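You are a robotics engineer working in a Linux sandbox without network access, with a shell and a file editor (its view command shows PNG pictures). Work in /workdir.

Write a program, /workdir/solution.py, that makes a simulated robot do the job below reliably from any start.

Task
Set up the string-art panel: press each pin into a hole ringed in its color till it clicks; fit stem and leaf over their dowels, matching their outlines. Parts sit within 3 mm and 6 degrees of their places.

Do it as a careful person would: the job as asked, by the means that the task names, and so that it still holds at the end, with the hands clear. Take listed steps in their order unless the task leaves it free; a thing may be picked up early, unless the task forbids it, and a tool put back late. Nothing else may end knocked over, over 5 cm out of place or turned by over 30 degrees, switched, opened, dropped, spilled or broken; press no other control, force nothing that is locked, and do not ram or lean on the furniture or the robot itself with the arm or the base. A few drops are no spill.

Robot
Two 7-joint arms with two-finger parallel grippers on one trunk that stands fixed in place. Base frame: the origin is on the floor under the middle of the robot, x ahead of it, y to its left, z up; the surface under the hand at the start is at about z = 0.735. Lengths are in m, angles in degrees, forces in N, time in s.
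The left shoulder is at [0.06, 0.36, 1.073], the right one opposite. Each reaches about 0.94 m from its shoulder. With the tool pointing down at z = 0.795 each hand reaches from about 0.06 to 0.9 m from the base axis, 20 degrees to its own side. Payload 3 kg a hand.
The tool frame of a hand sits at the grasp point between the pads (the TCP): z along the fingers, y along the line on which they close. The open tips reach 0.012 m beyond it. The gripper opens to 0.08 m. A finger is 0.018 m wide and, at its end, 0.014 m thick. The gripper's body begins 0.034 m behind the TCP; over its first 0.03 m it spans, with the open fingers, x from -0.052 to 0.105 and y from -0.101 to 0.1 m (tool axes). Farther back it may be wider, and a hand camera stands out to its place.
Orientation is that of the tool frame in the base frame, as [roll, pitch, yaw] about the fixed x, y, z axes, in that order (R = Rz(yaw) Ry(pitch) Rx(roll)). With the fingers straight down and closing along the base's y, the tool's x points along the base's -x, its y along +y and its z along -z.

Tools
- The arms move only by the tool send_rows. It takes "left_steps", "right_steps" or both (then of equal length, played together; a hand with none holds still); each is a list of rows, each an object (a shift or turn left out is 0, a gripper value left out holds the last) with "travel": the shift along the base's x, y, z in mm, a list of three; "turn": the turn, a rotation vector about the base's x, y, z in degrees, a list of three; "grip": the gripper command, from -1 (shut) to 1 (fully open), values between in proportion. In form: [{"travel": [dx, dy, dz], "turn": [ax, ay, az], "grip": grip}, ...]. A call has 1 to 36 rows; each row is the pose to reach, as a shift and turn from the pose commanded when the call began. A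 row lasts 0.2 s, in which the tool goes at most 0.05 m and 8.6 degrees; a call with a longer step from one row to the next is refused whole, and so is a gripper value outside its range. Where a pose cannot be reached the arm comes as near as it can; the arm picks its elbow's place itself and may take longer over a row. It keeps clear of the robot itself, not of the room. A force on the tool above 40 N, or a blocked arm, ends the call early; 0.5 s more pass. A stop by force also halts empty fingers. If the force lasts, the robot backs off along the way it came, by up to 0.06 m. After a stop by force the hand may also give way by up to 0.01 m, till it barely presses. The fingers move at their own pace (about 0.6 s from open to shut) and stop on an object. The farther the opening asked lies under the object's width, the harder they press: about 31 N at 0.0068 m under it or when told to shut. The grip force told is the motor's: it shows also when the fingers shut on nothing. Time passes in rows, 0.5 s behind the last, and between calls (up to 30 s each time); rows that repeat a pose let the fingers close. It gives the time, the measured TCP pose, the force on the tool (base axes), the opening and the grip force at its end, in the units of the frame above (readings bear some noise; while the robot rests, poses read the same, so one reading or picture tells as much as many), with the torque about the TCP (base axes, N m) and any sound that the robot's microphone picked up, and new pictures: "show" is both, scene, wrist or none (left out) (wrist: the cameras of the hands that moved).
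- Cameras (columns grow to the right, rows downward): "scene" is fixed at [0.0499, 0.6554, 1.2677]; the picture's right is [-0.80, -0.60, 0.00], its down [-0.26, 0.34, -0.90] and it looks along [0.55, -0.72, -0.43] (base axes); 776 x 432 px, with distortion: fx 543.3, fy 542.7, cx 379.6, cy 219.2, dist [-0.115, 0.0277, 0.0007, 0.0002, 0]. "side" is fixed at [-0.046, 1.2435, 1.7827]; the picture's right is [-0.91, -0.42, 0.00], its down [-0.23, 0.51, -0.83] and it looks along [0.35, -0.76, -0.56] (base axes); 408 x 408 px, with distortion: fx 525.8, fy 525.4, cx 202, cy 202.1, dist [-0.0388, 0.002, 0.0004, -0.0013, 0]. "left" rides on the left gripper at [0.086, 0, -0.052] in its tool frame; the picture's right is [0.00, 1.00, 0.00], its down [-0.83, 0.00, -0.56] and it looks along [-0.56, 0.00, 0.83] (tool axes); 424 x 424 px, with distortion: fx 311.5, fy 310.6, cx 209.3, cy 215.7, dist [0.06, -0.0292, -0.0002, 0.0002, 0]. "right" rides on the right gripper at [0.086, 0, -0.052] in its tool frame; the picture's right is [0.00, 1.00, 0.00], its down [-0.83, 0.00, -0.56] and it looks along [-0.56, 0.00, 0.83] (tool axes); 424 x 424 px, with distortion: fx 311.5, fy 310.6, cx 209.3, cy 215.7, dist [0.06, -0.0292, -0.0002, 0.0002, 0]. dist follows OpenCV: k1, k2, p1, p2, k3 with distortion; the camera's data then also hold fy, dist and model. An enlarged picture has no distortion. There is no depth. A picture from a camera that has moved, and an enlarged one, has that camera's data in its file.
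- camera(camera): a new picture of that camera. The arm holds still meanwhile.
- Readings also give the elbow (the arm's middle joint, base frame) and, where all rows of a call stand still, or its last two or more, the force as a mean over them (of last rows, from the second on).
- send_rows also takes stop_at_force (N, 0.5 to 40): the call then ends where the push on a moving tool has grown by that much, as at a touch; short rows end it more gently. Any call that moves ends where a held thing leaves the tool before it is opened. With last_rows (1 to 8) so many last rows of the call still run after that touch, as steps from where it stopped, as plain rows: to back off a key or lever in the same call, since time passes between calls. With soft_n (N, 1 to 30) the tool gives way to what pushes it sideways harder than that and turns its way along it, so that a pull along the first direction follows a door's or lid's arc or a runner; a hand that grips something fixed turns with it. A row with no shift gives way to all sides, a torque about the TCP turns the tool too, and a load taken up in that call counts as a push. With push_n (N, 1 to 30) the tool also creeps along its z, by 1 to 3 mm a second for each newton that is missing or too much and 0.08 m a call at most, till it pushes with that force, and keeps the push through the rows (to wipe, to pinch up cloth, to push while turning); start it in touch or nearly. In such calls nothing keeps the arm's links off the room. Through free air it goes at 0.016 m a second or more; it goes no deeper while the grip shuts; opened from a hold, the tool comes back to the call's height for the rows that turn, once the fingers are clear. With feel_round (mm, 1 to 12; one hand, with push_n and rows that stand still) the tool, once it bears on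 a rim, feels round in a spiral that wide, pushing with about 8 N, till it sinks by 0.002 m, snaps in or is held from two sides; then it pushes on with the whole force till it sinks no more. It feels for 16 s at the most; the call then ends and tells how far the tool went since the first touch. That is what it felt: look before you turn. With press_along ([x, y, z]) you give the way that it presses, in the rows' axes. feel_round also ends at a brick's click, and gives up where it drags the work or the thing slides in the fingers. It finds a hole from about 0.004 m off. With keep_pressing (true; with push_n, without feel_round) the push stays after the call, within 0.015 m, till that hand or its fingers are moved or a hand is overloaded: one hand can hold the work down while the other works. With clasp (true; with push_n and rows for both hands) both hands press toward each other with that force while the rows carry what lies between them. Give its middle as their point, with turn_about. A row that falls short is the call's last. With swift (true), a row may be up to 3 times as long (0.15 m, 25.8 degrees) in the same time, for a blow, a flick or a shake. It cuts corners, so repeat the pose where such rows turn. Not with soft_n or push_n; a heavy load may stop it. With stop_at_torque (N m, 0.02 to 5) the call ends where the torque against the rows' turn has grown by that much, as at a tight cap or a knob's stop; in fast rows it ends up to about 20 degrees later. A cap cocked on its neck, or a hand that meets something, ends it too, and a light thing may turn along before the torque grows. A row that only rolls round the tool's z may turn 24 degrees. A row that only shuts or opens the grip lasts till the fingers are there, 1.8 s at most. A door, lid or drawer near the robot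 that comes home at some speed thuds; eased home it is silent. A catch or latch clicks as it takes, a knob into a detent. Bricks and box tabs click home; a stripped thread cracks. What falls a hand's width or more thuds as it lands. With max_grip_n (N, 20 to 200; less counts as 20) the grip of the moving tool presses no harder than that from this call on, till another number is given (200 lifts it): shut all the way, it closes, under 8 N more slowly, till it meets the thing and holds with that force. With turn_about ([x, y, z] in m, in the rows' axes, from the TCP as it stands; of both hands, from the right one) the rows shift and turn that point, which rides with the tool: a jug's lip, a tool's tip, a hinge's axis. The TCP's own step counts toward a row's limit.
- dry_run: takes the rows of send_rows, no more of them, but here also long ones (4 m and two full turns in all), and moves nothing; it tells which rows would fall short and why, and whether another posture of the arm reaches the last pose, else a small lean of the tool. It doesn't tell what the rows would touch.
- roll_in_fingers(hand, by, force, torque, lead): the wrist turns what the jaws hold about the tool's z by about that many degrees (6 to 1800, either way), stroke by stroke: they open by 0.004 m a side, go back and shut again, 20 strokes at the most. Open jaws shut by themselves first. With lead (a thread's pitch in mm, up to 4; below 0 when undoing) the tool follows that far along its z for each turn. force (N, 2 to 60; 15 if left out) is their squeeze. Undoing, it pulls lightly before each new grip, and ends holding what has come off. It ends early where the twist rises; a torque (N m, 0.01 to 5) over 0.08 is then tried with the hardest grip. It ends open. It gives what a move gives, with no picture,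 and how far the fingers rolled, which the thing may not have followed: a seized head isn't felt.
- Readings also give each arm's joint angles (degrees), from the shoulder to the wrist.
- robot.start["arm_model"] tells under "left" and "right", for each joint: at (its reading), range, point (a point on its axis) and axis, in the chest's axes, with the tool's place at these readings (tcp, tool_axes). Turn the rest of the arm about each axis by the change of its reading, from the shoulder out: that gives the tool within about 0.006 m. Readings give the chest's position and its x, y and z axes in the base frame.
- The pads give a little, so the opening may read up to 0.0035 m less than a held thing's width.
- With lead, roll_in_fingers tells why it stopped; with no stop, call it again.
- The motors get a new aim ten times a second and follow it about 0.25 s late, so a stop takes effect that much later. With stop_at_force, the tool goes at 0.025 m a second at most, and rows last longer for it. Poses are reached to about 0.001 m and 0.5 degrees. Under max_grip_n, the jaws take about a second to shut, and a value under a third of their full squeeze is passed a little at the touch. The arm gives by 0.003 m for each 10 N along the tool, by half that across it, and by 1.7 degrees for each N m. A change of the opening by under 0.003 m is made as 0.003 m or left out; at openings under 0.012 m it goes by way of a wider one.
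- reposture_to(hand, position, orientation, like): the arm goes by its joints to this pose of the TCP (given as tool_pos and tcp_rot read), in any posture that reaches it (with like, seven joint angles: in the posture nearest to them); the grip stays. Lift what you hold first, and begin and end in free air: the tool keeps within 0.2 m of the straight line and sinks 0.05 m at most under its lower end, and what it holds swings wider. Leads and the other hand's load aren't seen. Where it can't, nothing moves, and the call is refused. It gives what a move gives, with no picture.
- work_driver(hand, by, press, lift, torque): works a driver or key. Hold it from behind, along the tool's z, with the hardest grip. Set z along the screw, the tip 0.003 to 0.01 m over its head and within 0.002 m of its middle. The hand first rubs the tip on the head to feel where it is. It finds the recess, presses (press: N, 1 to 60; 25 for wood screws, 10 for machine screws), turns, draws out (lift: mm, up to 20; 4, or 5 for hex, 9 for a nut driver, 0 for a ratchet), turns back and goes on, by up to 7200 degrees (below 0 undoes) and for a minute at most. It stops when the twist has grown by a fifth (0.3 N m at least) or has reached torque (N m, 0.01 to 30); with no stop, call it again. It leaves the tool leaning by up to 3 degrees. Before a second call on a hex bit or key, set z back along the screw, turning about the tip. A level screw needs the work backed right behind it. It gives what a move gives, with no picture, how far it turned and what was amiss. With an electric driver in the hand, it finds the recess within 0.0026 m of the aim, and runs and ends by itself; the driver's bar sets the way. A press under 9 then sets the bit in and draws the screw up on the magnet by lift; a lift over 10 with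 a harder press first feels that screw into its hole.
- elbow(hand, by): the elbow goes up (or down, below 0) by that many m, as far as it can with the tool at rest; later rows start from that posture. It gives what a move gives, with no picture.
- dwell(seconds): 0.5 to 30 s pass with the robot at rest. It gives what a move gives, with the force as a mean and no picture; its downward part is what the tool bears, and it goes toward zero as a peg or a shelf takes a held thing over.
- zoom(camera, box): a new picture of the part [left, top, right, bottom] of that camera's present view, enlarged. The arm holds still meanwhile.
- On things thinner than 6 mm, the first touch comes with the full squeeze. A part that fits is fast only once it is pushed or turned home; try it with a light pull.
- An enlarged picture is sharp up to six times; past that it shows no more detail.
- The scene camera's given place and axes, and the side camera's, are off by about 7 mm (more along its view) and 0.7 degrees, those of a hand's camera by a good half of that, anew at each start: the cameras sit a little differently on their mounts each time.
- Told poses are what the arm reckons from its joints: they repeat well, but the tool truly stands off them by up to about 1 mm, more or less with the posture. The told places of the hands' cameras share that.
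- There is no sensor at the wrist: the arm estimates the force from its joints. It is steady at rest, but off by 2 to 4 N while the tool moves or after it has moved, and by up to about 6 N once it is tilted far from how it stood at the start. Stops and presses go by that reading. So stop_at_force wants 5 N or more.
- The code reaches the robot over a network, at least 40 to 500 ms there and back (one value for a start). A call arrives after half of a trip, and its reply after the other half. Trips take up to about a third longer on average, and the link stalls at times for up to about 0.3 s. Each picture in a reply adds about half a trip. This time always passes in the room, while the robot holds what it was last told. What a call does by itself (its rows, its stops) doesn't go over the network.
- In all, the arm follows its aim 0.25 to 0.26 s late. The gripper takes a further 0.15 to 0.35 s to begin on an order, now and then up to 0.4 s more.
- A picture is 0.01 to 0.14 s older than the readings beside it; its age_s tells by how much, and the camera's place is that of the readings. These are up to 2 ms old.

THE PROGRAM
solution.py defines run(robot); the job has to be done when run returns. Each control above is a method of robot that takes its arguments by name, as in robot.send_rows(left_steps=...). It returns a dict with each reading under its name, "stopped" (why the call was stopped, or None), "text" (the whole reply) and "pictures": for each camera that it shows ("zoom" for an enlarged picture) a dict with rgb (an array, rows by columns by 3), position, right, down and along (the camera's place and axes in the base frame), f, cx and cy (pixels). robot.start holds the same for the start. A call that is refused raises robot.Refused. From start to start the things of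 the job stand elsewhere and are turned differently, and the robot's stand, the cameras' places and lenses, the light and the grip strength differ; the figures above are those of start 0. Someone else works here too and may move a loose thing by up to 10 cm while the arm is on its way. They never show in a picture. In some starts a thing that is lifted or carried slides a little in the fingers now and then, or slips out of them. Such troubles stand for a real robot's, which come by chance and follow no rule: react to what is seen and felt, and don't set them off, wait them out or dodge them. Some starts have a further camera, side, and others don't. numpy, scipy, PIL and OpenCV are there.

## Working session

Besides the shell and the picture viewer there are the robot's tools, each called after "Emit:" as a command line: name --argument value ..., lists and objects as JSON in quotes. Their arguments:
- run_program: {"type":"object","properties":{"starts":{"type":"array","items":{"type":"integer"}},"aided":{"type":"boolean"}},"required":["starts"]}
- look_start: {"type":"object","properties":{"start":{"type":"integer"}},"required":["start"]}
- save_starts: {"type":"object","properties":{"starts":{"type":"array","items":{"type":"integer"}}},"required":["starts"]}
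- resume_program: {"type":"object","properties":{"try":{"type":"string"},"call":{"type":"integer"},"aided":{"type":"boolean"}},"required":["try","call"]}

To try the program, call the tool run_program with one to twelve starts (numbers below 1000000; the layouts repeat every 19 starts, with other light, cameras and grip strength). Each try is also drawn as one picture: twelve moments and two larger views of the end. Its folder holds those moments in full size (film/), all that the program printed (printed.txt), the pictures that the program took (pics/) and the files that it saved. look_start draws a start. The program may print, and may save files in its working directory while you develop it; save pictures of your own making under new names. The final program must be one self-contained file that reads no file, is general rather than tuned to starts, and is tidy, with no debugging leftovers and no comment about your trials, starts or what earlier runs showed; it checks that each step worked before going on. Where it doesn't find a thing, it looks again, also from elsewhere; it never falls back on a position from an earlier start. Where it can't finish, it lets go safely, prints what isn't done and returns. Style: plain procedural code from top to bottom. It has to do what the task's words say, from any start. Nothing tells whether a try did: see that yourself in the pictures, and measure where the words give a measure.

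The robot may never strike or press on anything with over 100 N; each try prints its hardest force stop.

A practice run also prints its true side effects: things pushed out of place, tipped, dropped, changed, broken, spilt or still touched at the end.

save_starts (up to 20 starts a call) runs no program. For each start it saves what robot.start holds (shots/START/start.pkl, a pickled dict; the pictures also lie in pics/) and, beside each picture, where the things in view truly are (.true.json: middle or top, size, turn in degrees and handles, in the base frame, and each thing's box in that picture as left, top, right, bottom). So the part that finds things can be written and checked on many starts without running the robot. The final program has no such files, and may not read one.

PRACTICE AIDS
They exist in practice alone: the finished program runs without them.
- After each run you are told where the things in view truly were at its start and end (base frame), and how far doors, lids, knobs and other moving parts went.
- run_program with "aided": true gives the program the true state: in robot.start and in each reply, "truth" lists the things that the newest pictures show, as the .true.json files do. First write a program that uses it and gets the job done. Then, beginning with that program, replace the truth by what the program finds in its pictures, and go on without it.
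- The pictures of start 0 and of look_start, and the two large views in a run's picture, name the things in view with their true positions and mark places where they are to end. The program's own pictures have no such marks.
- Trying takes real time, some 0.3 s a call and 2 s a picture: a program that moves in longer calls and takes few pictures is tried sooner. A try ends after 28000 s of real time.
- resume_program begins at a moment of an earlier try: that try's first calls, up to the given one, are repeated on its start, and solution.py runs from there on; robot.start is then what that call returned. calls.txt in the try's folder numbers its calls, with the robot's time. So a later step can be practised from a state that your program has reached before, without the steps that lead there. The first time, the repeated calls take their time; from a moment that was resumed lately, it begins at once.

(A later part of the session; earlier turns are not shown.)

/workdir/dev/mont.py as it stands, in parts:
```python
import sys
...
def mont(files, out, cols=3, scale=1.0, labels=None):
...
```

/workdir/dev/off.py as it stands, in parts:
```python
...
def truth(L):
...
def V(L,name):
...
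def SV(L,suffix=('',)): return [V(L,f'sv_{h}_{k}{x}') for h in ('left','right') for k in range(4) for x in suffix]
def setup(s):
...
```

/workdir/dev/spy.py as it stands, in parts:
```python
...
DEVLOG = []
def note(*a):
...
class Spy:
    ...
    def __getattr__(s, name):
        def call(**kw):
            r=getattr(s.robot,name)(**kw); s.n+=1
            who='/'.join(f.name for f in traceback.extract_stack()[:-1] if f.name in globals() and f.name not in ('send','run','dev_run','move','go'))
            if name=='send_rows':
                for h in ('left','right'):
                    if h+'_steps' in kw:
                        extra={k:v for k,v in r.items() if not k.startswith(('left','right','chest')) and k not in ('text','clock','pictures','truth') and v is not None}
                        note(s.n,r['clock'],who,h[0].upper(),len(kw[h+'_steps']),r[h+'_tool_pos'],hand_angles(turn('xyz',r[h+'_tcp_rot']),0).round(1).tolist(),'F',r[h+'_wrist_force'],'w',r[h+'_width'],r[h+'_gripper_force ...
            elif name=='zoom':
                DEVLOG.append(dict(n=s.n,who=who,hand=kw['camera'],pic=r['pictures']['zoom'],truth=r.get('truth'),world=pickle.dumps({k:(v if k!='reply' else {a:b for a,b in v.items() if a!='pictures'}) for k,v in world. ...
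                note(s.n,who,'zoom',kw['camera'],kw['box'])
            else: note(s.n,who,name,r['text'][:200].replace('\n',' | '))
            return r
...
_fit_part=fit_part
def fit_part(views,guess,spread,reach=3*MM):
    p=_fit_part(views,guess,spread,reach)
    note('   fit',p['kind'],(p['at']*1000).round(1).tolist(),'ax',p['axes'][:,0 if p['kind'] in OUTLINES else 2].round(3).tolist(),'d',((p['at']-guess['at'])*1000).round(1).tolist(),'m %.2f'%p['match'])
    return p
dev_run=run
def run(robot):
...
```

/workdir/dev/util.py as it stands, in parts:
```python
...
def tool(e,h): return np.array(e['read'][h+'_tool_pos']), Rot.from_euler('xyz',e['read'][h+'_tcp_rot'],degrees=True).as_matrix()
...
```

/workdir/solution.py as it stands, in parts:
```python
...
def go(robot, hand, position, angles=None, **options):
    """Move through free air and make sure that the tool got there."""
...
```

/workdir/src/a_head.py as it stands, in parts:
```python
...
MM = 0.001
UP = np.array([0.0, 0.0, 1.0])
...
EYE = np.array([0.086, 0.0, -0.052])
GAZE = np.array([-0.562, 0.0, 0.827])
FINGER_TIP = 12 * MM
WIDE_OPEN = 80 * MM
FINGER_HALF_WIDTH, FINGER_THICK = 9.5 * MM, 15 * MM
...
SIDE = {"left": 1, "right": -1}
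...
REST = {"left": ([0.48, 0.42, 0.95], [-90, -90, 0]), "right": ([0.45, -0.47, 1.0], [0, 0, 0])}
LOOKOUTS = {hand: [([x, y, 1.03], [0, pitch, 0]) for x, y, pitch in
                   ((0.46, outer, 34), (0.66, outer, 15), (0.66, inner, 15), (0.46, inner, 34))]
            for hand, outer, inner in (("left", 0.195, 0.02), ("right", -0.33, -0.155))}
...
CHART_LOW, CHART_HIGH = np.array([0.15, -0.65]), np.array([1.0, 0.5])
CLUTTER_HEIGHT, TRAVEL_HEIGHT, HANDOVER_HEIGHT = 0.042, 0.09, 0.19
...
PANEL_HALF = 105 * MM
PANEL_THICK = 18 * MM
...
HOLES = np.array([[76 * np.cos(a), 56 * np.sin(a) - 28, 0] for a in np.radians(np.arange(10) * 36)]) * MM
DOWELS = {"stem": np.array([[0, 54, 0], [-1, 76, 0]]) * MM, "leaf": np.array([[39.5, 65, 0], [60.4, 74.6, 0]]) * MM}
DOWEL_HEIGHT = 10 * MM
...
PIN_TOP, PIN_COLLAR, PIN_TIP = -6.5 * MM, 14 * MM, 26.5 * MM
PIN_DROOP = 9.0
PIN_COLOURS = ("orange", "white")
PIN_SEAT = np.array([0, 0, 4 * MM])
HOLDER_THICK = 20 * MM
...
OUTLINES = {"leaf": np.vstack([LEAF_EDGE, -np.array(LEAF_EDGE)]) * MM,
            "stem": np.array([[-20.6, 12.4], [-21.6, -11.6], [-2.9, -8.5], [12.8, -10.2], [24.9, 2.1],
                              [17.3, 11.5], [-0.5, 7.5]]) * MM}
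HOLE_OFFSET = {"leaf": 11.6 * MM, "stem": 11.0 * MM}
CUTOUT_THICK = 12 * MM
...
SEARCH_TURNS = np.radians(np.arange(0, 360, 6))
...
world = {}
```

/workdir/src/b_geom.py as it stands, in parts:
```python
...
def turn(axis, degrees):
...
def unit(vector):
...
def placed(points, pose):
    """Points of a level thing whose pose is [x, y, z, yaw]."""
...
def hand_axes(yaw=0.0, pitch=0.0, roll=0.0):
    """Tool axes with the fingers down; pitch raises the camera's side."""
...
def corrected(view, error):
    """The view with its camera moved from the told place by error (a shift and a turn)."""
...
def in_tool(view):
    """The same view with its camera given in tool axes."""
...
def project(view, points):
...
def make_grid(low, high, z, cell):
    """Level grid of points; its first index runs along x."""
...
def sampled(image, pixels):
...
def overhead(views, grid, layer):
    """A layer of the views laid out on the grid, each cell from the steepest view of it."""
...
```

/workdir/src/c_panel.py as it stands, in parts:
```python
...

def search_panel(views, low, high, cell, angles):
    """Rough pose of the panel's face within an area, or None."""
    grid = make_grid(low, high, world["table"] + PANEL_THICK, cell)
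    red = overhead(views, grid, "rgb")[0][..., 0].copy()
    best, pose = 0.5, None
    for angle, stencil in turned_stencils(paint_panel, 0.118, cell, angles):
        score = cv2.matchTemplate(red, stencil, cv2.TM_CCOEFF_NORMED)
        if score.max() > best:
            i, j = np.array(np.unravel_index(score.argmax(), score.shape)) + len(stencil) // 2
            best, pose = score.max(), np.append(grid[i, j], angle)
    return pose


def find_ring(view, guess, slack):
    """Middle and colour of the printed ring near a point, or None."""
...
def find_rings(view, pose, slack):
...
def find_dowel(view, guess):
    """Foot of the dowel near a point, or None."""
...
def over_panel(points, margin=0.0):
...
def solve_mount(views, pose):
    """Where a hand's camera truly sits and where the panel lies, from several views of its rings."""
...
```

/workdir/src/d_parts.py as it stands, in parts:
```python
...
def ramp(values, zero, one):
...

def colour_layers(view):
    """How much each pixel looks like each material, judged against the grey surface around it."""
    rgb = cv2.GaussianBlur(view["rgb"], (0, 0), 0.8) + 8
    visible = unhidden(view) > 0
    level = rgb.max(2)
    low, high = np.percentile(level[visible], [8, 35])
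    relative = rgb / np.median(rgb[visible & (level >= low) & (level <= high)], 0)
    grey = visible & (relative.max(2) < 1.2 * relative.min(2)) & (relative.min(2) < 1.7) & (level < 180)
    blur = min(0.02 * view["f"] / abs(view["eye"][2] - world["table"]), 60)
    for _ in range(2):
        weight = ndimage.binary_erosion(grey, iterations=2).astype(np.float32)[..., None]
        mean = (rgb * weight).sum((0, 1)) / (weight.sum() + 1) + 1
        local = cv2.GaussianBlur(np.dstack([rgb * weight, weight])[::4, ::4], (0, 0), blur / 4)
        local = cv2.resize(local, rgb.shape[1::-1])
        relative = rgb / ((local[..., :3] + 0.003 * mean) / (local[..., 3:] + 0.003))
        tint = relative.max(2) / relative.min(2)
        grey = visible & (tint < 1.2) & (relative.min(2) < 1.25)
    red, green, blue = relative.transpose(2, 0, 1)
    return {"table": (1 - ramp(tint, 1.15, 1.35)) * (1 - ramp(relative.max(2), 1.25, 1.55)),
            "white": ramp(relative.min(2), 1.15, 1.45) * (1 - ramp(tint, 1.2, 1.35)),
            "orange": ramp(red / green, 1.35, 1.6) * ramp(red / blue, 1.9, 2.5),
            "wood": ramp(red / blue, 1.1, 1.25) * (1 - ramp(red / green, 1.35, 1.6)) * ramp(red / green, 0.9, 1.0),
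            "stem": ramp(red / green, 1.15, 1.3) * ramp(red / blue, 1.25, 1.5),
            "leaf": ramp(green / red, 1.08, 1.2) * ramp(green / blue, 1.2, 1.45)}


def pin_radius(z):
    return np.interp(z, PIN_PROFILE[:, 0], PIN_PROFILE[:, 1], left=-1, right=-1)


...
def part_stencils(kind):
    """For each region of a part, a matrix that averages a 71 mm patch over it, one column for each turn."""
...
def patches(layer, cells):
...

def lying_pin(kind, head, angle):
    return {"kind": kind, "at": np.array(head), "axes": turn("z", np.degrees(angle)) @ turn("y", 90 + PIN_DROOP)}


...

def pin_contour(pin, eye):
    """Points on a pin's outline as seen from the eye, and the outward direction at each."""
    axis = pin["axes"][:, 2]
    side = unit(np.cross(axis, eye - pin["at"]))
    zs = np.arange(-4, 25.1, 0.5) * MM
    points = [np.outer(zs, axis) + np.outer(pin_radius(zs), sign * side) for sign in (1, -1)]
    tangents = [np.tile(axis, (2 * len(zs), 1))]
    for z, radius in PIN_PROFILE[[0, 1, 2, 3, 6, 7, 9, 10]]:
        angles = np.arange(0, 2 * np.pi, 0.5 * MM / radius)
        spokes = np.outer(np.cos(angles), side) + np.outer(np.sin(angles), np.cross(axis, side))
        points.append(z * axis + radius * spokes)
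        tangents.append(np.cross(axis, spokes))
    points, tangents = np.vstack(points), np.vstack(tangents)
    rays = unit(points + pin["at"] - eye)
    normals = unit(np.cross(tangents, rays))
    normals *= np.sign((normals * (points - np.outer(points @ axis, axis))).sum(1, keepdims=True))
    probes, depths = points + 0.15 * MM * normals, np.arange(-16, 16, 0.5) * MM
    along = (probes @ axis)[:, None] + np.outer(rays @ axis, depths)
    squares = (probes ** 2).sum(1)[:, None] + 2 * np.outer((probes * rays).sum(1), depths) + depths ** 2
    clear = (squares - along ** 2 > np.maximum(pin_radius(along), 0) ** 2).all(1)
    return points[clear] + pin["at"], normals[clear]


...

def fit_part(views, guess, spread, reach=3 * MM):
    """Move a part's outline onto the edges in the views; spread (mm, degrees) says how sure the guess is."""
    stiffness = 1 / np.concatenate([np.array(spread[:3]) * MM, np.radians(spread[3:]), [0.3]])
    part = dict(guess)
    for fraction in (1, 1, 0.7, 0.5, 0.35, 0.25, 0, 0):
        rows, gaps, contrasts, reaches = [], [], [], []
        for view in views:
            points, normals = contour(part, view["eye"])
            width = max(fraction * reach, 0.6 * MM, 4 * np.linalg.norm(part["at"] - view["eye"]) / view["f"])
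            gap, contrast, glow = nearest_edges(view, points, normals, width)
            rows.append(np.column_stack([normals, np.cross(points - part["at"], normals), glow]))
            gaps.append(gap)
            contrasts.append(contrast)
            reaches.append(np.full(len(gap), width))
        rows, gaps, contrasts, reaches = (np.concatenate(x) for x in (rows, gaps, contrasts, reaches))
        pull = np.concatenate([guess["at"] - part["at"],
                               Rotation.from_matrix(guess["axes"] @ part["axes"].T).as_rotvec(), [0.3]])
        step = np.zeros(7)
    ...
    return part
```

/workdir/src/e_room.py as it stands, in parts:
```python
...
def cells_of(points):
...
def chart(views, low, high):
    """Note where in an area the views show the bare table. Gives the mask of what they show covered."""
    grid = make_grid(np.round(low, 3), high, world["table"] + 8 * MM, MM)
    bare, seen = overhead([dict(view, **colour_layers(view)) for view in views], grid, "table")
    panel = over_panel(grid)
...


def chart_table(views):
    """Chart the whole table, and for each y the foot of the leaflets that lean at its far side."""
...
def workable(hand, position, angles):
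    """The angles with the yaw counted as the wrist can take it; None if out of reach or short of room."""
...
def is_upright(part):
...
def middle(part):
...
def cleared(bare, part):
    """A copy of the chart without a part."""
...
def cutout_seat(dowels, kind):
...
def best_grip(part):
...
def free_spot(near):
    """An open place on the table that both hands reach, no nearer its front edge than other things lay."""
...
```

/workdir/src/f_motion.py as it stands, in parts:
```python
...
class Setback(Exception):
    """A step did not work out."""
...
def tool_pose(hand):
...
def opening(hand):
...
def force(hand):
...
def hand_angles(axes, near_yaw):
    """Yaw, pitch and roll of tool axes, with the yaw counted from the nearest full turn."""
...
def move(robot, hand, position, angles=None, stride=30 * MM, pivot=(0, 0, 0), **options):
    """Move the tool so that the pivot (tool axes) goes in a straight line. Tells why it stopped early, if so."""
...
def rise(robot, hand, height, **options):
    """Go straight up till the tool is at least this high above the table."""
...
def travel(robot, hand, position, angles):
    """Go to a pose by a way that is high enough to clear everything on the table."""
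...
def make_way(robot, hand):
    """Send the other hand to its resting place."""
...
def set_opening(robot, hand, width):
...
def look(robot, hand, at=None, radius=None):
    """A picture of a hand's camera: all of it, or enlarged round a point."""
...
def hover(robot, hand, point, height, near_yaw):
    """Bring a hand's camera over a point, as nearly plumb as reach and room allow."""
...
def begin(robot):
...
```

View /tmp/a.png

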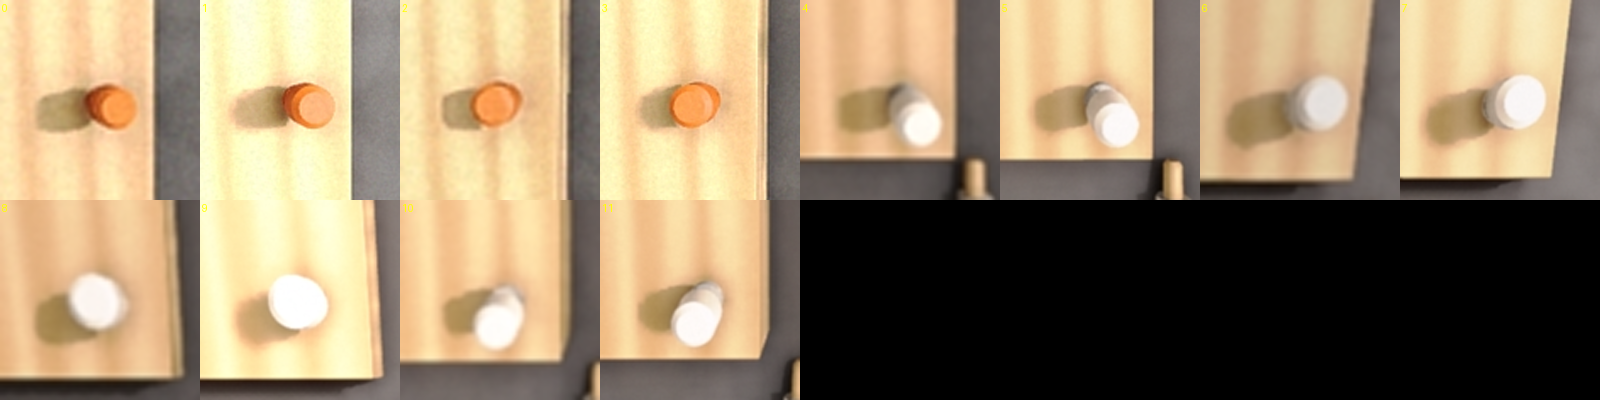

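```bash
cd /workdir; python3 - <<'EOF'
p='/workdir/src/d_parts.py'; s=open(p).read()
a=s.index('def lying_pin('); b=s.index('def pin_contour(')
s=s[:a]+'''def peaks(score):
    return [tuple(cell) for cell in np.argwhere((score > 0.25) & (score == ndimage.maximum_filter(score, 21)))]


def standing_pin(kind, hole):
    return {"kind": kind, "at": hole + UP * PIN_COLLAR, "axes": hand_axes(), "floor": hole[2]}


def spot_lying(view, kind, low, high):
    """Candidates for pins or cutouts of one kind that lie on the table within an area."""
    is_cutout = kind in OUTLINES
    grid = make_grid(low, high, world["table"] + (CUTOUT_THICK if is_cutout else 7.5 * MM), MM)
    own, level = (sampled(view[name], project(view, grid)) for name in (kind, "level"))
    filled = cv2.blur(own, (9, 9))
    likely = filled * (1 - cv2.blur(own, (71, 71) if is_cutout else (23, 23))) * (filled > 0.5) * ~over_panel(grid)
    cells = np.nonzero(likely > max(0.2, np.sort(likely, None)[-3000:][0]))
    own = patches(own, cells)
    if is_cutout:
        face, holes, band = part_stencils(kind)
        level = patches(level, cells)
        score = (own @ face) ** 3 * (1 - own @ band) * ramp(level @ holes / (level @ face + 1), 0.95, 0.4)
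    else:
        head, band, shank, strips = part_stencils("pin")
        pixels = project(view, grid - UP * 3.5 * MM)
        wood, table = (patches(sampled(view[name], pixels), cells) for name in ("wood", "table"))
        score = (own @ head) * (1 - own @ band) * (wood @ shank) * np.sqrt(table @ strips)
    best, best_angle = np.zeros_like(filled), np.zeros_like(filled)
    best[cells], best_angle[cells] = score.max(1), np.degrees(SEARCH_TURNS[score.argmax(1)])
    lie = turn("y", 0 if is_cutout else 90 + PIN_DROOP)
    return [{"kind": kind, "at": grid[cell], "axes": turn("z", best_angle[cell]) @ lie, "floor": world["table"],
             "score": best[cell]} for cell in peaks(best)]


def spot_standing(view, kind, low, high):
    """Candidates for pins of one colour that stand in the wooden holder."""
    grid = make_grid(low, high, world["table"] + HOLDER_THICK, MM)
    own, wood = (sampled(view[name], project(view, grid + UP * PIN_COLLAR)) for name in (kind, "wood"))
    radius = np.hypot(*np.mgrid[-16:17, -16:17])
    disc, ring = (region / region.sum() for region in (radius < 6.5, (radius > 10) & (radius < 16)))
    score = cv2.filter2D(own, -1, disc) * cv2.filter2D(wood * (1 - own), -1, ring) ** 2 * ~over_panel(grid)
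    return [dict(standing_pin(kind, grid[cell]), score=score[cell]) for cell in peaks(score)]


def find_parts(view, kinds, low, high):
    """The pins and cutouts of some kinds that a view shows within an area."""
    parts = []
    for kind in kinds:
        parts += [fit_part([view], part, [3, 3, 0.3, 2, 2, 10]) for part in spot_lying(view, kind, low, high)]
        if kind in PIN_COLOURS:
            parts += [fit_part([view], part, [3, 3, 0.3, 1, 1, 1]) for part in spot_standing(view, kind, low, high)]
    return [dict(part, belief=part["match"] * np.sqrt(part["score"])) for part in parts]


'''+s[b:]
s=s.replace('''def colour_layers(view):
    """How much each pixel looks like each material, judged against the grey surface around it."""''','''def with_layers(view):
    """The view with layers that tell how much each pixel looks like each material, judged against the table."""''')
a=s.index('    return {"table": (1'); b=s.index('def pin_radius')
s=s[:a]+'''    layers = {"table": (1 - ramp(tint, 1.15, 1.35)) * (1 - ramp(relative.max(2), 1.25, 1.55)),
              "white": ramp(relative.min(2), 1.15, 1.45) * (1 - ramp(tint, 1.2, 1.35)),
              "orange": ramp(red / green, 1.35, 1.6) * ramp(red / blue, 1.9, 2.5),
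              "wood": ramp(red / blue, 1.1, 1.25) * (1 - ramp(red / green, 1.35, 1.6)) * ramp(red / green, 0.9, 1.0),
              "stem": ramp(red / green, 1.15, 1.3) * ramp(red / blue, 1.25, 1.5),
              "leaf": ramp(green / red, 1.08, 1.2) * ramp(green / blue, 1.2, 1.45),
              "level": view["rgb"].max(2)}
    return dict(view, **{name: layer * visible for name, layer in layers.items()})


'''+s[b:]
s=s.replace("def fit_part(views, guess, spread, reach=3 * MM):","def fit_part(views, guess, spread, reach=2 * MM):")
s=s.replace('''    return points[clear] + pin["at"], normals[clear]''','''    clear &= points[:, 2] + pin["at"][2] > pin.get("floor", -1) - MM
    return points[clear] + pin["at"], normals[clear]''')
open(p,'w').write(s)
p='/workdir/src/e_room.py'; s=open(p).read()
s=s.replace("overhead([dict(view, **colour_layers(view)) for view in views], grid","overhead(views, grid")
open(p,'w').write(s)
p='/workdir/dev/spy.py'; s=open(p).read()
s=s.replace("reach=3*MM","reach=2*MM").replace("if k not in ('free','views')","if k not in ('bare','sounds')")
s=s.replace("    note('   fit'","    if DEVLOG: DEVLOG[-1].setdefault('fits',[]).append((guess,spread,p))\n    if 'survey' not in [f.name for f in traceback.extract_stack()] and 'take_stock' not in [f.name for f in traceback.extract_stack()]: note('   fit'")
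s=s.replace("dev_run=run","""_print=print
def print(*a):
    note('!!!',*a); _print(*a)
dev_run=run""")
open(p,'w').write(s)
EOF
cat > src/g_survey.py <<'EOF'
# ---------------------------------------------------------------- finding things

def survey(robot, height=0.0):
    """Pictures of the whole table from both hands."""
    views = []
    for hand in ("left", "right"):
        make_way(robot, hand)
        set_opening(robot, hand, WIDE_OPEN)
        for position, angles in LOOKOUTS[hand]:
            rise(robot, hand, position[2] - world["table"])
            go(robot, hand, position + UP * height, angles)
            views.append(with_layers(look(robot, hand)))
    return views


def calibrate(robot, hand):
    """Measure how a hand's camera sits on its mount by looking at the panel's rings from several sides."""
    make_way(robot, hand)
    views = []
    for yaw, pitch, distance in ((0, 20, 0.26), (-50, 0, 0.24), (0, 0, 0.19), (70, 10, 0.24), (35, 10, 0.28)) * 2:
        angles = [-SIDE[hand] * yaw, pitch, 0]
        travel(robot, hand, world["panel"][:3] - hand_axes(*angles) @ (EYE + GAZE * distance), angles)
        views.append(look(robot, hand))
        track_panel(views[-1])
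        solution = solve_mount(views[-4:], world["panel"]) if len(views) >= 4 else None
        if solution:
            world["mount_error"][hand], world["panel"] = solution
            world["panel"][2] = world["table"] + PANEL_THICK
            return
    raise Setback(f"the {hand} camera can't make out the panel's rings")


def track_panel(*views):
    """Update the panel's pose and its rings' colours. Tells whether the views show it."""
    pose = world.get("panel")
    if pose is not None:
        pose = search_panel(views, pose[:2] - 0.135, pose[:2] + 0.135, 2 * MM, pose[3] + np.radians(range(-3, 4)), 0.75)
    if pose is None:
        pose = search_panel(views, CHART_LOW, CHART_HIGH, 4 * MM, np.radians(range(0, 360, 4)), 0.5)
    if pose is not None:
        pose = search_panel(views, pose[:2] - 0.125, pose[:2] + 0.125, MM, pose[3] + np.radians(range(-3, 4)), 0.5)
    if pose is None:
        return False
    world["panel"] = pose
    for view in views:
        for hole, ring in find_rings(view, pose, 5 * MM).items():
            world["ring_colours"].setdefault(hole, ring["colour"])
    return True


def wanted():
    """The kinds of the parts that are not in place yet, once for each part."""
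    pins = [colour for hole, colour in world["ring_colours"].items() if hole not in world["filled"]]
    return pins + [kind for kind in OUTLINES if kind not in world["fitted"]]


def take_stock(views):
    """Chart the table and list the loose parts that the views show."""
    chart_table(views)
    found = []
    for view in views:
        centre = view["eye"] + view["axes"][:, 2] * (view["eye"][2] - world["table"])
        found += find_parts(view, set(wanted()), centre - 0.24, centre + 0.24)
    world["parts"] = []
    for part in sorted(found, key=lambda part: -part["belief"]):
        known = any(np.linalg.norm(part["at"] - other["at"]) < 12 * MM for other in world["parts"])
        before_leaflets = part["at"][0] < world["leaflet_feet"][cells_of(part["at"])[1]]
        if part["belief"] > 0.3 and before_leaflets and not known:
            world["parts"].append(dict(part, tries=0))
    sure = [part["at"][0] for part in world["parts"] if part["belief"] > 0.6]
    world.setdefault("nearest", min(sure + [world["panel"][0] - PANEL_HALF]))


def get_ready(robot):
    """Find the panel, calibrate both hand cameras on it and list the parts."""
    for hand in SIDE:
        rise(robot, hand, 0.305)
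    for height in (0, 0.03, 0.06):
        views = survey(robot, height)
        if track_panel(*views):
            break
    else:
        raise Setback("the panel is nowhere to be seen")
    chart_table(views)
    for hand in SIDE:
        calibrate(robot, hand)
    take_stock([corrected(view, world["mount_error"][view["hand"]]) for view in views])


def next_part(kinds):
    """Of the likeliest candidates for the wanted parts, the one that is easiest to take; or None."""
    choices = []
    for kind in kinds:
        parts = [part for part in world["parts"] if part["kind"] == kind and part["tries"] < 4]
        for part in sorted(parts, key=lambda part: -part["belief"])[:wanted().count(kind)]:
            grip = best_grip(part)
            choices.append(((grip["merit"] if grip else -20) + part["belief"] - 3 * part["tries"], part, grip))
    if not choices:
        return None, None
    _, part, grip = max(choices, key=lambda choice: choice[0])
    return part, grip["hand"] if grip else "left" if part["at"][1] > 0 else "right"


def forget(part):
    world["parts"] = [other for other in world["parts"] if other is not part]


def inspect(robot, hand, part):
    """Look at a part from straight above and update it, following it if it has been moved a little way."""
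    for _ in range(2):
        centre = middle(part)
        hover(robot, hand, centre, 0.24, -40 * SIDE[hand])
        for radius in (0.06, 0.16):
            view = with_layers(look(robot, hand, centre, radius))
            chart([view], centre - radius, centre + radius)
            others = [other["at"] for other in world["parts"] if other is not part and other["kind"] == part["kind"]]
            found = [new for new in find_parts(view, [part["kind"]], centre - radius, centre + radius)
                     if new["belief"] > 0.45 and all(np.linalg.norm(new["at"] - at) > 8 * MM for at in others)]
            if found:
                break
        else:
            break
        part.update(max(found, key=lambda new: new["belief"] - np.linalg.norm(middle(new) - centre)))
        if np.linalg.norm(middle(part) - centre) < 15 * MM:
            return
    forget(part)
    raise Setback(f"no {part['kind']} part lies near {np.round(part['at'][:2], 2)}")


EOF
cat > src/h_handle.py <<'EOF'
# ---------------------------------------------------------------- taking and holding

def into_tool(hand, part):
    position, axes = tool_pose(hand)
    return {"kind": part["kind"], "at": axes.T @ (part["at"] - position), "axes": axes.T @ part["axes"]}


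def out_of_tool(hand, held):
    position, axes = tool_pose(hand)
    return {"kind": held["kind"], "at": position + axes @ held["at"], "axes": axes @ held["axes"]}


def holds(hand):
    return opening(hand) > 2 * MM and world["reply"][hand + "_gripper_force"] > 8


def in_hand(robot, hand, guess):
    """Measure how a part sits in the fingers, in tool axes."""
    if not holds(hand):
        raise Setback(f"the {guess['kind']} part is not in the {hand} hand")
    radius = 34 * MM if guess["kind"] in OUTLINES else 25 * MM
    view = in_tool(look(robot, hand, middle(out_of_tool(hand, guess)), radius))
    fits = []
    for tilt, x, z in itertools.product((0, -15, 15, -30, 30), (0, -4, 4), (0, 4, -4)):
        nudged = dict(guess, at=guess["at"] + np.array([x, 0, z]) * MM, axes=turn("y", tilt) @ guess["axes"])
        fits.append(fit_part([view], nudged, [3, 1, 3, 4, 10, 6]))
        if fits[-1]["match"] > 0.62:
            break
    held = max(fits, key=lambda fit: fit["match"])
    if held["match"] < 0.4:
        raise Setback(f"the {guess['kind']} part sits badly in the {hand} hand")
    return held


def pick(robot, part, grip):
    """Take a part as planned and lift it. Gives where it should sit in the tool."""
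    hand, position, angles = grip["hand"], grip["position"], grip["angles"]
    make_way(robot, hand)
    set_opening(robot, hand, grip["opening"])
    travel(robot, hand, position + UP * 0.03, angles)
    view = with_layers(look(robot, hand, middle(part), 0.035))
    seen = fit_part([view], part, [2, 2, 0.3, 2, 2, 4])
    if seen["match"] > 0.6:
        position = position + (seen["at"] - part["at"]) * [1, 1, 0]
        part.update(seen)
    elif sampled(view[part["kind"]], project(view, part["at"][None, None] + UP * 3 * MM)) < 0.2:
        raise Setback(f"the {part['kind']} part has gone from under the hand")
    stopped = move(robot, hand, position, angles, stop_at_force=7)
    if tool_pose(hand)[0][2] > position[2] + 2.5 * MM:
        raise Setback(f"the fingers met something beside the {part['kind']} part ({stopped})")
    set_opening(robot, hand, 0)
    held = into_tool(hand, part)
    if grip["direct"]:
        held["at"][1] = 0
    if not holds(hand):
        raise Setback(f"the fingers missed the {part['kind']} part")
    rise(robot, hand, TRAVEL_HEIGHT, stride=15 * MM)
    if not holds(hand):
        raise Setback(f"the {part['kind']} part slipped out as it was lifted")
    world["bare"] = cleared(world["bare"], part)
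    forget(part)
    return held


def put_down(robot, hand, pitch=0):
    """Lay what a hand holds on an open place of the table and open the fingers."""
    make_way(robot, hand)
    lean = np.radians(pitch)
    position = free_spot(tool_pose(hand)[0]) + UP * (FINGER_TIP * np.cos(lean) + FINGER_HALF_WIDTH * np.sin(lean) + 2 * MM)
    options = (workable(hand, position + UP * 0.04 * np.sin(lean), [world["yaw"][hand] + swing, pitch, 0])
               for swing in sorted(range(-180, 180, 15), key=abs))
    angles = next((angles for angles in options if angles is not None), [0, pitch, 0])
    travel(robot, hand, position + UP * 0.03, angles)
    move(robot, hand, position, angles, stop_at_force=6)
    set_opening(robot, hand, max(opening(hand) + 10 * MM, 24 * MM))


def relocate(robot, hand, part, held):
    """Move a part from an awkward place to an open one."""
    put_down(robot, hand, 45 if is_upright(part) else 0)
    world["parts"].append(dict(part, **out_of_tool(hand, held), floor=world["table"], belief=5))
    rise(robot, hand, TRAVEL_HEIGHT)


def swing_of(pin):
    """Angle between a held pin and the fingers, positive toward the camera."""
    return np.degrees(np.arctan2(pin["axes"][0, 2], pin["axes"][2, 2]))


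def regrasp(robot, held):
    """The left hand holds the pin by its shank while the right hand swings round behind the head."""
    meeting = np.array([max(0.5, world["panel"][0] - 0.03), -0.05, world["table"] + HANDOVER_HEIGHT])
    vise = REST["left"][1]
    angles = [90, -5 - max(swing_of(held), 0), 0]
    travel(robot, "right", meeting - hand_axes(*angles) @ held["at"], angles)

    def on_shank(pin):
        across, _, along = np.abs(hand_axes(*vise).T @ pin["axes"][:, 2])
        depth = max(PIN_COLLAR + 1.5 * MM, (tool_pose("right")[0] - pin["at"]) @ pin["axes"][:, 2] + 14 * MM)
        return pin["at"] + pin["axes"][:, 2] * (depth + 9 * MM * (across + along)) - hand_axes(*vise)[:, 2] * 3 * MM

    if abs(opening("left") - 24 * MM) > 2 * MM:
        set_opening(robot, "left", 24 * MM)
    go(robot, "left", on_shank(out_of_tool("right", held)) + [0, 0.035, 0], vise, stride=45 * MM)
    held = in_hand(robot, "right", held)
    go(robot, "left", on_shank(out_of_tool("right", held)), vise, stride=12 * MM)
    set_opening(robot, "left", 0)
    if not holds("left"):
        raise Setback("the left hand missed the pin's shank")
    pin = out_of_tool("right", held)
    set_opening(robot, "right", 24 * MM)
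    angles = [90, angles[1] + swing_of(held), 0]
    go(robot, "right", pin["at"] - hand_axes(*angles) @ PIN_SEAT, angles, pivot=PIN_SEAT)
    set_opening(robot, "right", 0)
    if abs(opening("right") - 13 * MM) > 2.5 * MM:
        raise Setback("the right hand missed the pin's head")
    held = into_tool("right", pin)
    set_opening(robot, "left", 24 * MM)
    go(robot, "left", *REST["left"], stride=45 * MM)
    return held


EOF
cat > src/i_place.py <<'EOF'
# ---------------------------------------------------------------- placing

def over_the_panel(robot, hand):
    """Look where the panel lies now."""
    for height, yaw in ((0.29, 60), (0.38, 20), (0.42, -40)):
        hover(robot, hand, world["panel"][:3], height, -yaw * SIDE[hand])
        if track_panel(look(robot, hand)):
            return
    raise Setback("the panel is not to be seen")


def tool_for(held, seat, near_yaw):
    """Tool position and angles that bring a held part to its seat. A pin may be turned any way about its axis."""
    axes = seat["axes"] @ held["axes"].T
    if held["kind"] in PIN_COLOURS:
        lean = np.cross(held["axes"][:, 2], UP)
        axes = hand_axes(near_yaw) @ Rotation.from_rotvec(unit(lean) * np.arcsin(np.linalg.norm(lean))).as_matrix()
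    angles = hand_angles(axes, near_yaw)
    if abs(angles[1]) > 25 or abs(angles[2]) > 7:
        raise Setback(f"the {held['kind']} part has turned in the fingers")
    return seat["at"] - axes @ held["at"], angles


def press_home(robot, hand, home, angles, depth):
    """Bring a part that hangs over its seat in by depth and press it home. Tells whether it got there."""
    move(robot, hand, home + UP * (depth - 3.5 * MM), angles, stride=2 * MM, stop_at_force=7)
    for _ in range(1):
        if tool_pose(hand)[0][2] > home[2] + depth - 2 * MM:
            return False
    world["sounds"].clear()
    rest_force = force(hand)[2]
    lead = MM
    move(robot, hand, home - UP * lead, angles, stride=2 * MM)
    while True:
        push, gap = force(hand)[2] - rest_force, tool_pose(hand)[0][2] - home[2]
        clicked = any("snap" in sound or "click" in sound for sound in world["sounds"])
        if push > (12 if gap < MM else 34) or lead > 20 * MM or world["reply"]["stopped"]:
            break
        lead += 2 * MM
        move(robot, hand, home - UP * lead, angles, stride=3 * MM)
    move(robot, hand, np.append(home[:2], tool_pose(hand)[0][2]), angles, stride=4 * MM)
    return clicked or gap < 1.5 * MM


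def insert_pin(robot, hand, held):
    """Press the pin in a hand into an empty hole that is ringed in its colour."""
    for attempt in range(4):
        over_the_panel(robot, hand)
        holes = placed(HOLES, world["panel"])
        options = [(hole, workable(hand, holes[hole] + UP * 0.02, [-yaw * SIDE[hand], 0, 0]))
                   for yaw in (50, 0) for hole, colour in world["ring_colours"].items()
                   if colour == held["kind"] and hole not in world["filled"]]
        options = [option for option in options if option[1] is not None]
        if not options:
            raise Setback(f"the {hand} hand reaches no empty {held['kind']} hole")
        hole, (yaw, _, _) = options[attempt % len(options)]
        depth = PIN_TIP - PIN_COLLAR
        home, angles = tool_for(held, standing_pin(held["kind"], holes[hole]), yaw)
        travel(robot, hand, home + UP * (depth + 0.02), angles)
        held = in_hand(robot, hand, held)
        ring = find_ring(look(robot, hand, holes[hole], 0.02), holes[hole], 5 * MM)
        if ring is None or ring["colour"] != held["kind"]:
            print("no ring")
            continue
        seat = standing_pin(held["kind"], ring["at"])
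        home, angles = tool_for(held, seat, yaw)
        go(robot, hand, home + UP * (depth + 2 * MM), angles)
        if not press_home(robot, hand, home, angles, depth):
            print("not in")
            continue
        set_opening(robot, hand, 21 * MM)
        go(robot, hand, home + UP * 0.03, angles)
        pin = fit_part([look(robot, hand, seat["at"], 0.025)], seat, [0.3, 0.3, 3, 1, 1, 1])
        world["filled"].add(hole)
        return
    raise Setback(f"the {held['kind']} pin won't go in")


def fit_cutout(robot, hand, held):
    """Fit the cutout in a hand over its two dowels."""
    kind = held["kind"]
    for attempt in range(4):
        over_the_panel(robot, hand)
        dowels = placed(DOWELS[kind], world["panel"])
        home, angles = tool_for(held, cutout_seat(dowels, kind), -70 * SIDE[hand])
        travel(robot, hand, home + UP * 0.055 - hand_axes(*angles)[:, 0] * 0.012, angles)
        held = in_hand(robot, hand, held)
        view = look(robot, hand, dowels.mean(0), 0.03)
        dowels = [find_dowel(view, dowel) for dowel in dowels]
        if any(dowel is None for dowel in dowels) or abs(np.linalg.norm(dowels[1] - dowels[0]) - 2 * HOLE_OFFSET[kind]) > MM:
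            print("no dowels", dowels)
            continue
        seat = cutout_seat(dowels, kind)
        home, angles = tool_for(held, seat, angles[0])
        go(robot, hand, home + UP * (DOWEL_HEIGHT + 12 * MM), angles)
        go(robot, hand, home + UP * (DOWEL_HEIGHT + 2 * MM), angles)
        if not press_home(robot, hand, home, angles, DOWEL_HEIGHT):
            print("not on")
            continue
        set_opening(robot, hand, opening(hand) + 8 * MM)
        go(robot, hand, home + UP * 0.045, angles)
        part = fit_part([look(robot, hand, seat["at"], 0.035)], seat, [0.5, 0.5, 3, 3, 3, 3])
        world["fitted"].add(kind)
        return
    raise Setback(f"the {kind} won't go over its dowels")


# ---------------------------------------------------------------- the job

def handle(robot, part, hand):
    """Take one part and bring it to its place, or to where it can be taken better."""
    part["tries"] += 1
    inspect(robot, hand, part)
    grip = best_grip(part)
    if grip is None:
        raise Setback(f"neither hand can get at the {part['kind']} part")
    hand = grip["hand"]
    held = pick(robot, part, grip)
    if not grip["direct"]:
        relocate(robot, hand, part, held)
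    elif part["kind"] in OUTLINES:
        fit_cutout(robot, hand, held)
    elif is_upright(part):
        insert_pin(robot, hand, held)
    else:
        insert_pin(robot, hand, regrasp(robot, in_hand(robot, hand, held)))


def recover(robot):
    """Get both hands empty and clear of things."""
    if holds("left") and holds("right") or not holds("left"):
        pass
    if np.linalg.norm(tool_pose("left")[0] - tool_pose("right")[0]) < 0.1:
        set_opening(robot, "left" if holds("right") else "right", 24 * MM)
        go(robot, "left", *REST["left"])
    for hand in SIDE:
        rise(robot, hand, TRAVEL_HEIGHT)
    for hand in SIDE:
        if holds(hand):
            put_down(robot, hand, 45 if opening(hand) < 15 * MM else 0)
            rise(robot, hand, TRAVEL_HEIGHT)


def place_all(robot, kinds):
    """Bring all parts of some kinds to their places, as far as that can be done."""
    searches = 0
    for _ in range(12 + 4 * len(wanted())):
        if not set(kinds) & set(wanted()):
            return
        part, hand = next_part(kinds)
        try:
            if part is not None:
                handle(robot, part, hand)
            elif searches < 3:
                views = survey(robot, 0.02 * searches)
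                searches += 1
                track_panel(*views)
                take_stock(views)
            else:
                return
        except Setback as setback:
            print("Setback:", setback)
            recover(robot)


def run(robot):
    begin(robot)
    get_ready(robot)
    for kinds in (PIN_COLOURS, ["stem"], ["leaf"]):
        place_all(robot, kinds)
    for hand in SIDE:
        make_way(robot, hand)
    print("Not done:", wanted())
EOF
python3 - <<'EOF'
p='/workdir/src/c_panel.py'; s=open(p).read()
s=s.replace("def search_panel(views, low, high, cell, angles):","def search_panel(views, low, high, cell, angles, least=0.5):").replace("best, pose = 0.5, None","best, pose = least, None")
open(p,'w').write(s)
EOF
cd dev; cat > t9.py <<'EOF'
from off import *
from multiprocessing import Pool
def job(s):
    cv2.setNumThreads(1)
    L=setup(s); T=truth(L); t0=time.time()
    size = np.round((CHART_HIGH - CHART_LOW) / MM).astype(int) + 1
    world.update(bare=np.zeros(size, bool),parts=[], ring_colours={}, filled=set(), fitted=set())
    P=world['panel'].copy(); views=[with_layers(v) for v in SV(L)]
    ok=[]
    for k in range(4):
        ok.append(track_panel(V(L,f'cal_right_{k}'))); ok.append(round(np.linalg.norm((world['panel']-P)[:2])*1000,1)); 
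    t1=time.time(); take_stock(views); t2=time.time()
    out=[]; im=np.dstack([world['bare']*120]*3).astype(np.uint8)
    im[np.round((world['leaflet_feet']-CHART_LOW[0])/MM).astype(int),np.arange(size[1])]=(255,0,0)
    for q in world['parts']:
        pin=q['kind'] not in OUTLINES
        m=[t for t in T if t['name']==('string pin' if pin else q['kind']+' cutout') and np.linalg.norm((middle(q)-t['centre']))<0.006]
        g=best_grip(q)
        out.append(f"{'' if m else 'FP:'}{q['kind'][0]}{'^' if is_upright(q) else ''}{q['belief']:.2f}"+(('/None' if g is None else f"/{g['hand'][0]}{'D' if g['direct'] else 'r'}{g['merit']:.1f}") if m else ''))
        if g and m:
            A=hand_axes(*g['angles'])
            for sd in (1,-1):
                c=np.array([[-.009,0,0],[.009,0,0],[.009,.015,0],[-.009,.015,0]])+[0,g['opening']/2,0]
                cv2.polylines(im,[np.column_stack(cells_of(c*[1,sd,1]@A.T+g['position'])[::-1]).astype(np.int32)],True,(0,255,0) if g['direct'] else (255,255,0))
    return f"{s} {t1-t0:.0f}/{t2-t1:.0f}/{time.time()-t2:.0f}s {len(wanted())} {ok[1::2]} n={sum(not o.startswith('FP') for o in out)} "+' '.join(out), im[::-1,::-1][:750,150:1000]
with Pool(2) as P:
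    R=P.map(job,[int(a) for a in sys.argv[1:]] or range(19))
for r in R: print(r[0])
pickle.dump([r[1] for r in R],open('/tmp/ims.pkl','wb'))
mont([r[1] for r in R][:6],'/tmp/a.png',3,0.7)
EOF
export OMP_NUM_THREADS=1 OPENBLAS_NUM_THREADS=1; timeout 570 python3 t9.py 4 9 11 12 14 15 0 1 2 3 5 6 7 8 10 13 16 17 18
```

```text
4 2/7/2s 12 [np.float64(0.0), np.float64(0.3), np.float64(0.3), np.float64(0.3)] n=10 w0.97/rD4.0 w0.93/rD-14.3 w0.93/rD-15.6 w0.93/lr1.8 o0.92/rr-0.4 o0.92/rD3.9 o0.91/rr0.6 w0.90/rr0.5 o0.83/rD1.6 FP:l0.83 FP:s0.82 o0.72/rr-4.6 FP:w^0.53 FP:o^0.50 FP:w0.42 FP:w^0.42 FP:o0.41 FP:w0.40 FP:w0.38
9 2/7/4s 12 [np.float64(0.0), np.float64(0.2), np.float64(0.2), np.float64(0.2)] n=10 w0.95/rD3.9 w0.95/rD3.9 w0.94/rD3.9 w0.88/rr1.3 o0.87/rD2.2 o0.87/rD1.9 o0.84/rr-0.4 FP:l0.84 o0.78/rD2.3 FP:s0.77 w0.73/rr-6.1 o0.62/rr-6.7 FP:w0.47 FP:o^0.46 FP:w0.44 FP:w^0.44 FP:w0.42 FP:w0.41 FP:o^0.39 FP:w0.38 FP:w0.37 FP:o0.37 FP:w0.36 FP:w^0.35 FP:w0.34 FP:w^0.33 FP:w0.33 FP:w0.32 FP:w0.31 FP:w^0.31
11 2/7/2s 12 [np.float64(0.0), np.float64(0.4), np.float64(0.4), np.float64(0.4)] n=10 w0.96/None w0.94/rD4.0 w0.92/rD4.0 o0.91/rr1.3 o0.90/None o0.90/rD2.7 FP:s0.87 w0.84/None o0.83/rD3.9 o0.82/lr-5.9 FP:l0.79 w0.76/rD0.6 FP:o^0.47 FP:o0.43 FP:w0.43 FP:w0.37 FP:w^0.36 FP:o0.34 FP:w0.31 FP:o^0.30 FP:w0.30 FP:w^0.30
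12 2/8/2s 12 [np.float64(0.0), np.float64(0.8), np.float64(0.7), np.float64(0.8)] n=10 FP:s0.98 FP:l0.97 w0.96/rD3.9 w0.93/rD3.8 o0.92/rD-11.0 o0.92/rD2.6 w0.91/rD3.8 w0.90/rr1.3 o0.88/rD3.9 w0.88/rr-6.2 o0.84/rD2.7 o0.81/rr-0.9 FP:w0.40 FP:w0.39 FP:w0.37 FP:w0.35 FP:w0.33 FP:w0.32 FP:o0.32 FP:o0.32
14 2/7/2s 12 [np.float64(0.0), np.float64(0.4), np.float64(0.4), np.float64(0.6)] n=10 w0.94/rD3.9 w0.93/rD0.9 o0.92/rD2.4 w0.90/rD3.9 o0.90/rD2.1 FP:s0.82 w0.79/rr-8.9 o0.78/None w0.76/rr-3.5 o0.72/None o0.71/lr1.3 FP:l0.70 FP:w0.41 FP:o0.41 FP:w^0.40 FP:o0.39 FP:w^0.39 FP:w0.38 FP:w0.36 FP:w0.36 FP:w^0.35 FP:w0.34 FP:w0.33 FP:l0.31
15 2/8/3s 12 [np.float64(0.0), np.float64(0.7), np.float64(0.4), np.float64(0.4)] n=10 w^1.00/rD4.0 w0.95/rD3.9 o0.94/rr0.4 FP:l0.94 o0.93/rD3.8 w0.93/rr1.3 w0.92/rD2.8 w0.92/rr0.7 o0.87/rr1.0 o0.85/lr0.7 o0.84/rD2.2 FP:s0.83 FP:w0.64 FP:w^0.49 FP:w0.48 FP:w0.47 FP:w^0.47 FP:w0.45 FP:w0.40 FP:o0.39 FP:w0.38 FP:w0.35 FP:w0.32 FP:w^0.31 FP:w0.30
0 2/8/3s 12 [np.float64(0.0), np.float64(0.3), np.float64(0.3), np.float64(0.3)] n=10 w0.95/rr1.3 w0.94/rD3.9 o0.92/rD2.6 w0.92/rD4.0 w0.90/rD3.8 w0.90/rD3.9 o0.90/lr-0.2 FP:l0.88 o0.84/rD2.5 FP:s0.79 o0.76/rr-2.2 o0.68/rr-8.8 FP:w^0.59 FP:w^0.57 FP:w^0.53 FP:o^0.47 FP:w0.44 FP:w^0.44 FP:w0.39 FP:w0.39 FP:o0.38 FP:w^0.36 FP:w^0.35 FP:w^0.34 FP:o^0.32 FP:w0.32 FP:o0.30
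1 2/8/3s 12 [np.float64(0.0), np.float64(0.5), np.float64(0.5), np.float64(0.5)] n=10 w0.95/rD3.9 o0.94/rD3.9 w0.93/rD3.8 w0.92/rD4.0 w0.91/rr0.7 w0.91/rr1.2 o0.89/lr1.7 o^0.86/rD4.0 FP:s0.81 FP:l0.81 o0.78/rD-0.7 o0.72/rD2.7 FP:w^0.54 FP:w^0.51 FP:w^0.47 FP:w^0.47 FP:w^0.45 FP:o0.41 FP:w0.40 FP:w0.38 FP:w0.37 FP:w0.36 FP:o0.35 FP:w^0.34 FP:w0.32 FP:w0.31 FP:w0.30
2 1/7/2s 12 [np.float64(0.0), np.float64(0.6), np.float64(0.6), np.float64(0.6)] n=10 w0.94/rD3.9 o0.93/rD4.0 w0.93/rD3.9 w0.92/rD3.9 o0.91/rD1.6 FP:l0.90 w0.89/lr0.6 FP:s0.87 o0.87/rD2.3 o0.81/lr0.9 o0.81/rr0.1 w0.80/lr-3.1 FP:w^0.42 FP:w0.41 FP:w^0.38 FP:w0.37 FP:w0.37 FP:w0.36 FP:w^0.35 FP:w^0.32 FP:o0.31 FP:o0.31
3 2/9/4s 12 [np.float64(0.0), np.float64(1.1), np.float64(0.3), np.float64(0.7)] n=10 w0.94/rr1.3 o0.94/rr-0.2 w0.92/rr0.5 w0.91/rD-13.4 w0.91/rr1.2 FP:s0.86 FP:l0.82 o0.78/None o0.73/rD1.8 w0.65/rD3.5 o0.63/rD1.9 o0.56/rD-15.0 FP:w0.44 FP:w^0.42 FP:w0.39 FP:w^0.39 FP:w^0.39 FP:w^0.38 FP:w0.38 FP:w0.37 FP:w0.36 FP:w^0.36 FP:w^0.35 FP:w0.33 FP:w^0.33 FP:w^0.32 FP:w^0.32 FP:w0.32 FP:w^0.31 FP:w^0.30 FP:w0.30
5 2/7/4s 12 [np.float64(0.0), np.float64(0.5), np.float64(0.5), np.float64(0.6)] n=10 w0.97/rD3.9 w0.96/rD2.3 FP:s0.94 w0.94/rD3.9 w0.94/rD3.9 w0.92/rr0.5 o0.92/lr1.4 o0.89/rD3.9 o0.87/rD3.6 FP:l0.85 o0.84/rD1.9 o0.73/rD1.7 FP:w^0.52 FP:w^0.48 FP:w^0.45 FP:w0.42 FP:w0.42 FP:w^0.41 FP:w^0.39 FP:w0.39 FP:w0.39 FP:w^0.38 FP:w0.37 FP:o0.36 FP:w^0.34 FP:w0.34 FP:w^0.33 FP:w0.33 FP:w^0.32 FP:w0.32 FP:o0.31 FP:w^0.31 FP:w0.30
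6 2/7/2s 12 [np.float64(0.0), np.float64(0.6), np.float64(0.4), np.float64(0.6)] n=10 w0.97/rD3.8 w0.96/rr0.9 w0.95/rD3.9 w0.93/rr-1.1 w0.92/rD0.9 o0.91/rD4.0 o0.88/rD2.0 o0.88/None o0.87/rD1.7 o0.85/rr1.1 FP:s0.79 FP:l0.78 FP:w0.39 FP:w0.37 FP:w0.36 FP:w0.36 FP:w0.35 FP:o0.31
7 2/9/3s 12 [np.float64(0.5), np.float64(292.7), np.float64(0.5), np.float64(0.5)] n=10 FP:l0.95 w0.94/rr1.2 w0.93/rD3.9 w0.92/rD3.9 w0.90/rr-11.0 o0.89/rD2.0 o0.86/rr-6.7 o0.85/rD1.9 o0.80/rD1.8 o0.79/rr-0.9 w0.77/rD3.9 FP:s0.54 FP:o^0.50 FP:w^0.49 FP:w^0.47 FP:w^0.44 FP:w0.44 FP:w^0.43 FP:w0.41 FP:w0.41 FP:w0.40 FP:w0.37 FP:w^0.37 FP:w0.37 FP:w^0.37 FP:w0.34 FP:w^0.33 FP:w0.33 FP:w0.31 FP:w0.31 FP:w0.30 FP:w0.30
8 2/7/2s 12 [np.float64(0.0), np.float64(0.6), np.float64(0.4), np.float64(0.4)] n=10 w0.97/rr-0.2 w0.96/rD3.8 w0.95/rr0.6 w0.94/rD3.8 w0.92/rD3.9 o0.90/rr-1.5 o0.90/lr1.3 o0.90/rD2.5 o0.89/rD2.5 o0.81/rD1.4 FP:s0.81 FP:l0.52 FP:w^0.42 FP:w0.42 FP:w^0.41 FP:o0.36 FP:o0.36 FP:o0.36 FP:w0.33 FP:w0.32 FP:w0.32 FP:w0.31
10 2/7/3s 12 [np.float64(0.6), np.float64(0.6), np.float64(0.6), np.float64(0.6)] n=10 w0.94/rD4.0 w0.93/rr1.3 o0.92/rD3.9 w0.91/rD3.8 o0.90/rD3.9 o0.87/rD3.9 o0.87/None FP:l0.83 FP:s0.81 w0.81/rD3.9 w0.78/rr-4.2 o0.71/None FP:w^0.48 FP:w^0.47 FP:w^0.43 FP:w^0.42 FP:w0.40 FP:w^0.40 FP:o0.40 FP:w^0.39 FP:w0.39 FP:w^0.38 FP:o0.37 FP:w^0.33 FP:w0.31 FP:w0.30 FP:w^0.30 FP:w^0.30
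13 2/7/3s 12 [np.float64(0.0), np.float64(0.9), np.float64(0.1), np.float64(0.1)] n=10 o0.95/rD3.9 w0.95/rD3.9 w0.95/rD3.9 w0.95/rD3.8 w0.94/rD4.0 w0.94/lr1.7 o0.92/rD3.9 o0.88/rD3.8 o0.85/rD3.9 o0.83/rD-0.5 FP:l0.82 FP:s0.77 FP:w0.50 FP:w^0.41 FP:w0.41 FP:w^0.40 FP:w0.39 FP:w0.37 FP:w^0.37 FP:w0.35 FP:w0.35 FP:w^0.34 FP:w^0.33
16 2/7/3s 12 [np.float64(0.0), np.float64(0.4), np.float64(0.4), np.float64(0.7)] n=10 o0.97/rD3.9 w0.95/rD3.9 w0.94/rD3.9 w0.94/rD3.9 w0.93/rD4.0 o0.92/rr0.3 FP:l0.90 w0.89/rD3.8 o0.88/rr-3.1 o0.84/rD2.3 o0.78/rr-0.8 FP:s0.74 FP:o0.53 FP:w^0.53 FP:w0.43 FP:o^0.37 FP:o^0.36 FP:o0.35 FP:w0.34 FP:w^0.34 FP:o0.33 FP:w0.32 FP:w0.31 FP:w0.30
17 2/7/2s 12 [np.float64(0.0), np.float64(0.5), np.float64(0.5), np.float64(0.5)] n=10 FP:s0.97 w0.94/rD3.8 o0.92/rD4.0 o0.92/rD2.2 o0.91/rD4.0 o0.89/rD1.6 w0.86/lr0.1 o0.85/None FP:l0.84 w0.83/None w0.79/rr0.9 w0.78/rr1.0 FP:w^0.52 FP:w0.44 FP:w^0.43 FP:w0.43 FP:o0.42 FP:o0.36 FP:w^0.36 FP:w^0.32 FP:w0.32 FP:w0.30
18 2/6/2s 12 [np.float64(0.6), np.float64(0.6), np.float64(0.6), np.float64(0.6)] n=10 w0.99/rD3.9 o0.95/rD2.4 o0.94/rD3.9 w0.94/rD3.9 w0.91/None w0.91/None FP:l0.88 FP:s0.87 o0.86/lr0.5 o0.85/None o0.80/None w0.76/None FP:o0.41 FP:w^0.39 FP:w^0.37 FP:o0.36 FP:o0.35 FP:w0.34 FP:w0.34 FP:o0.34 FP:o0.31
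```

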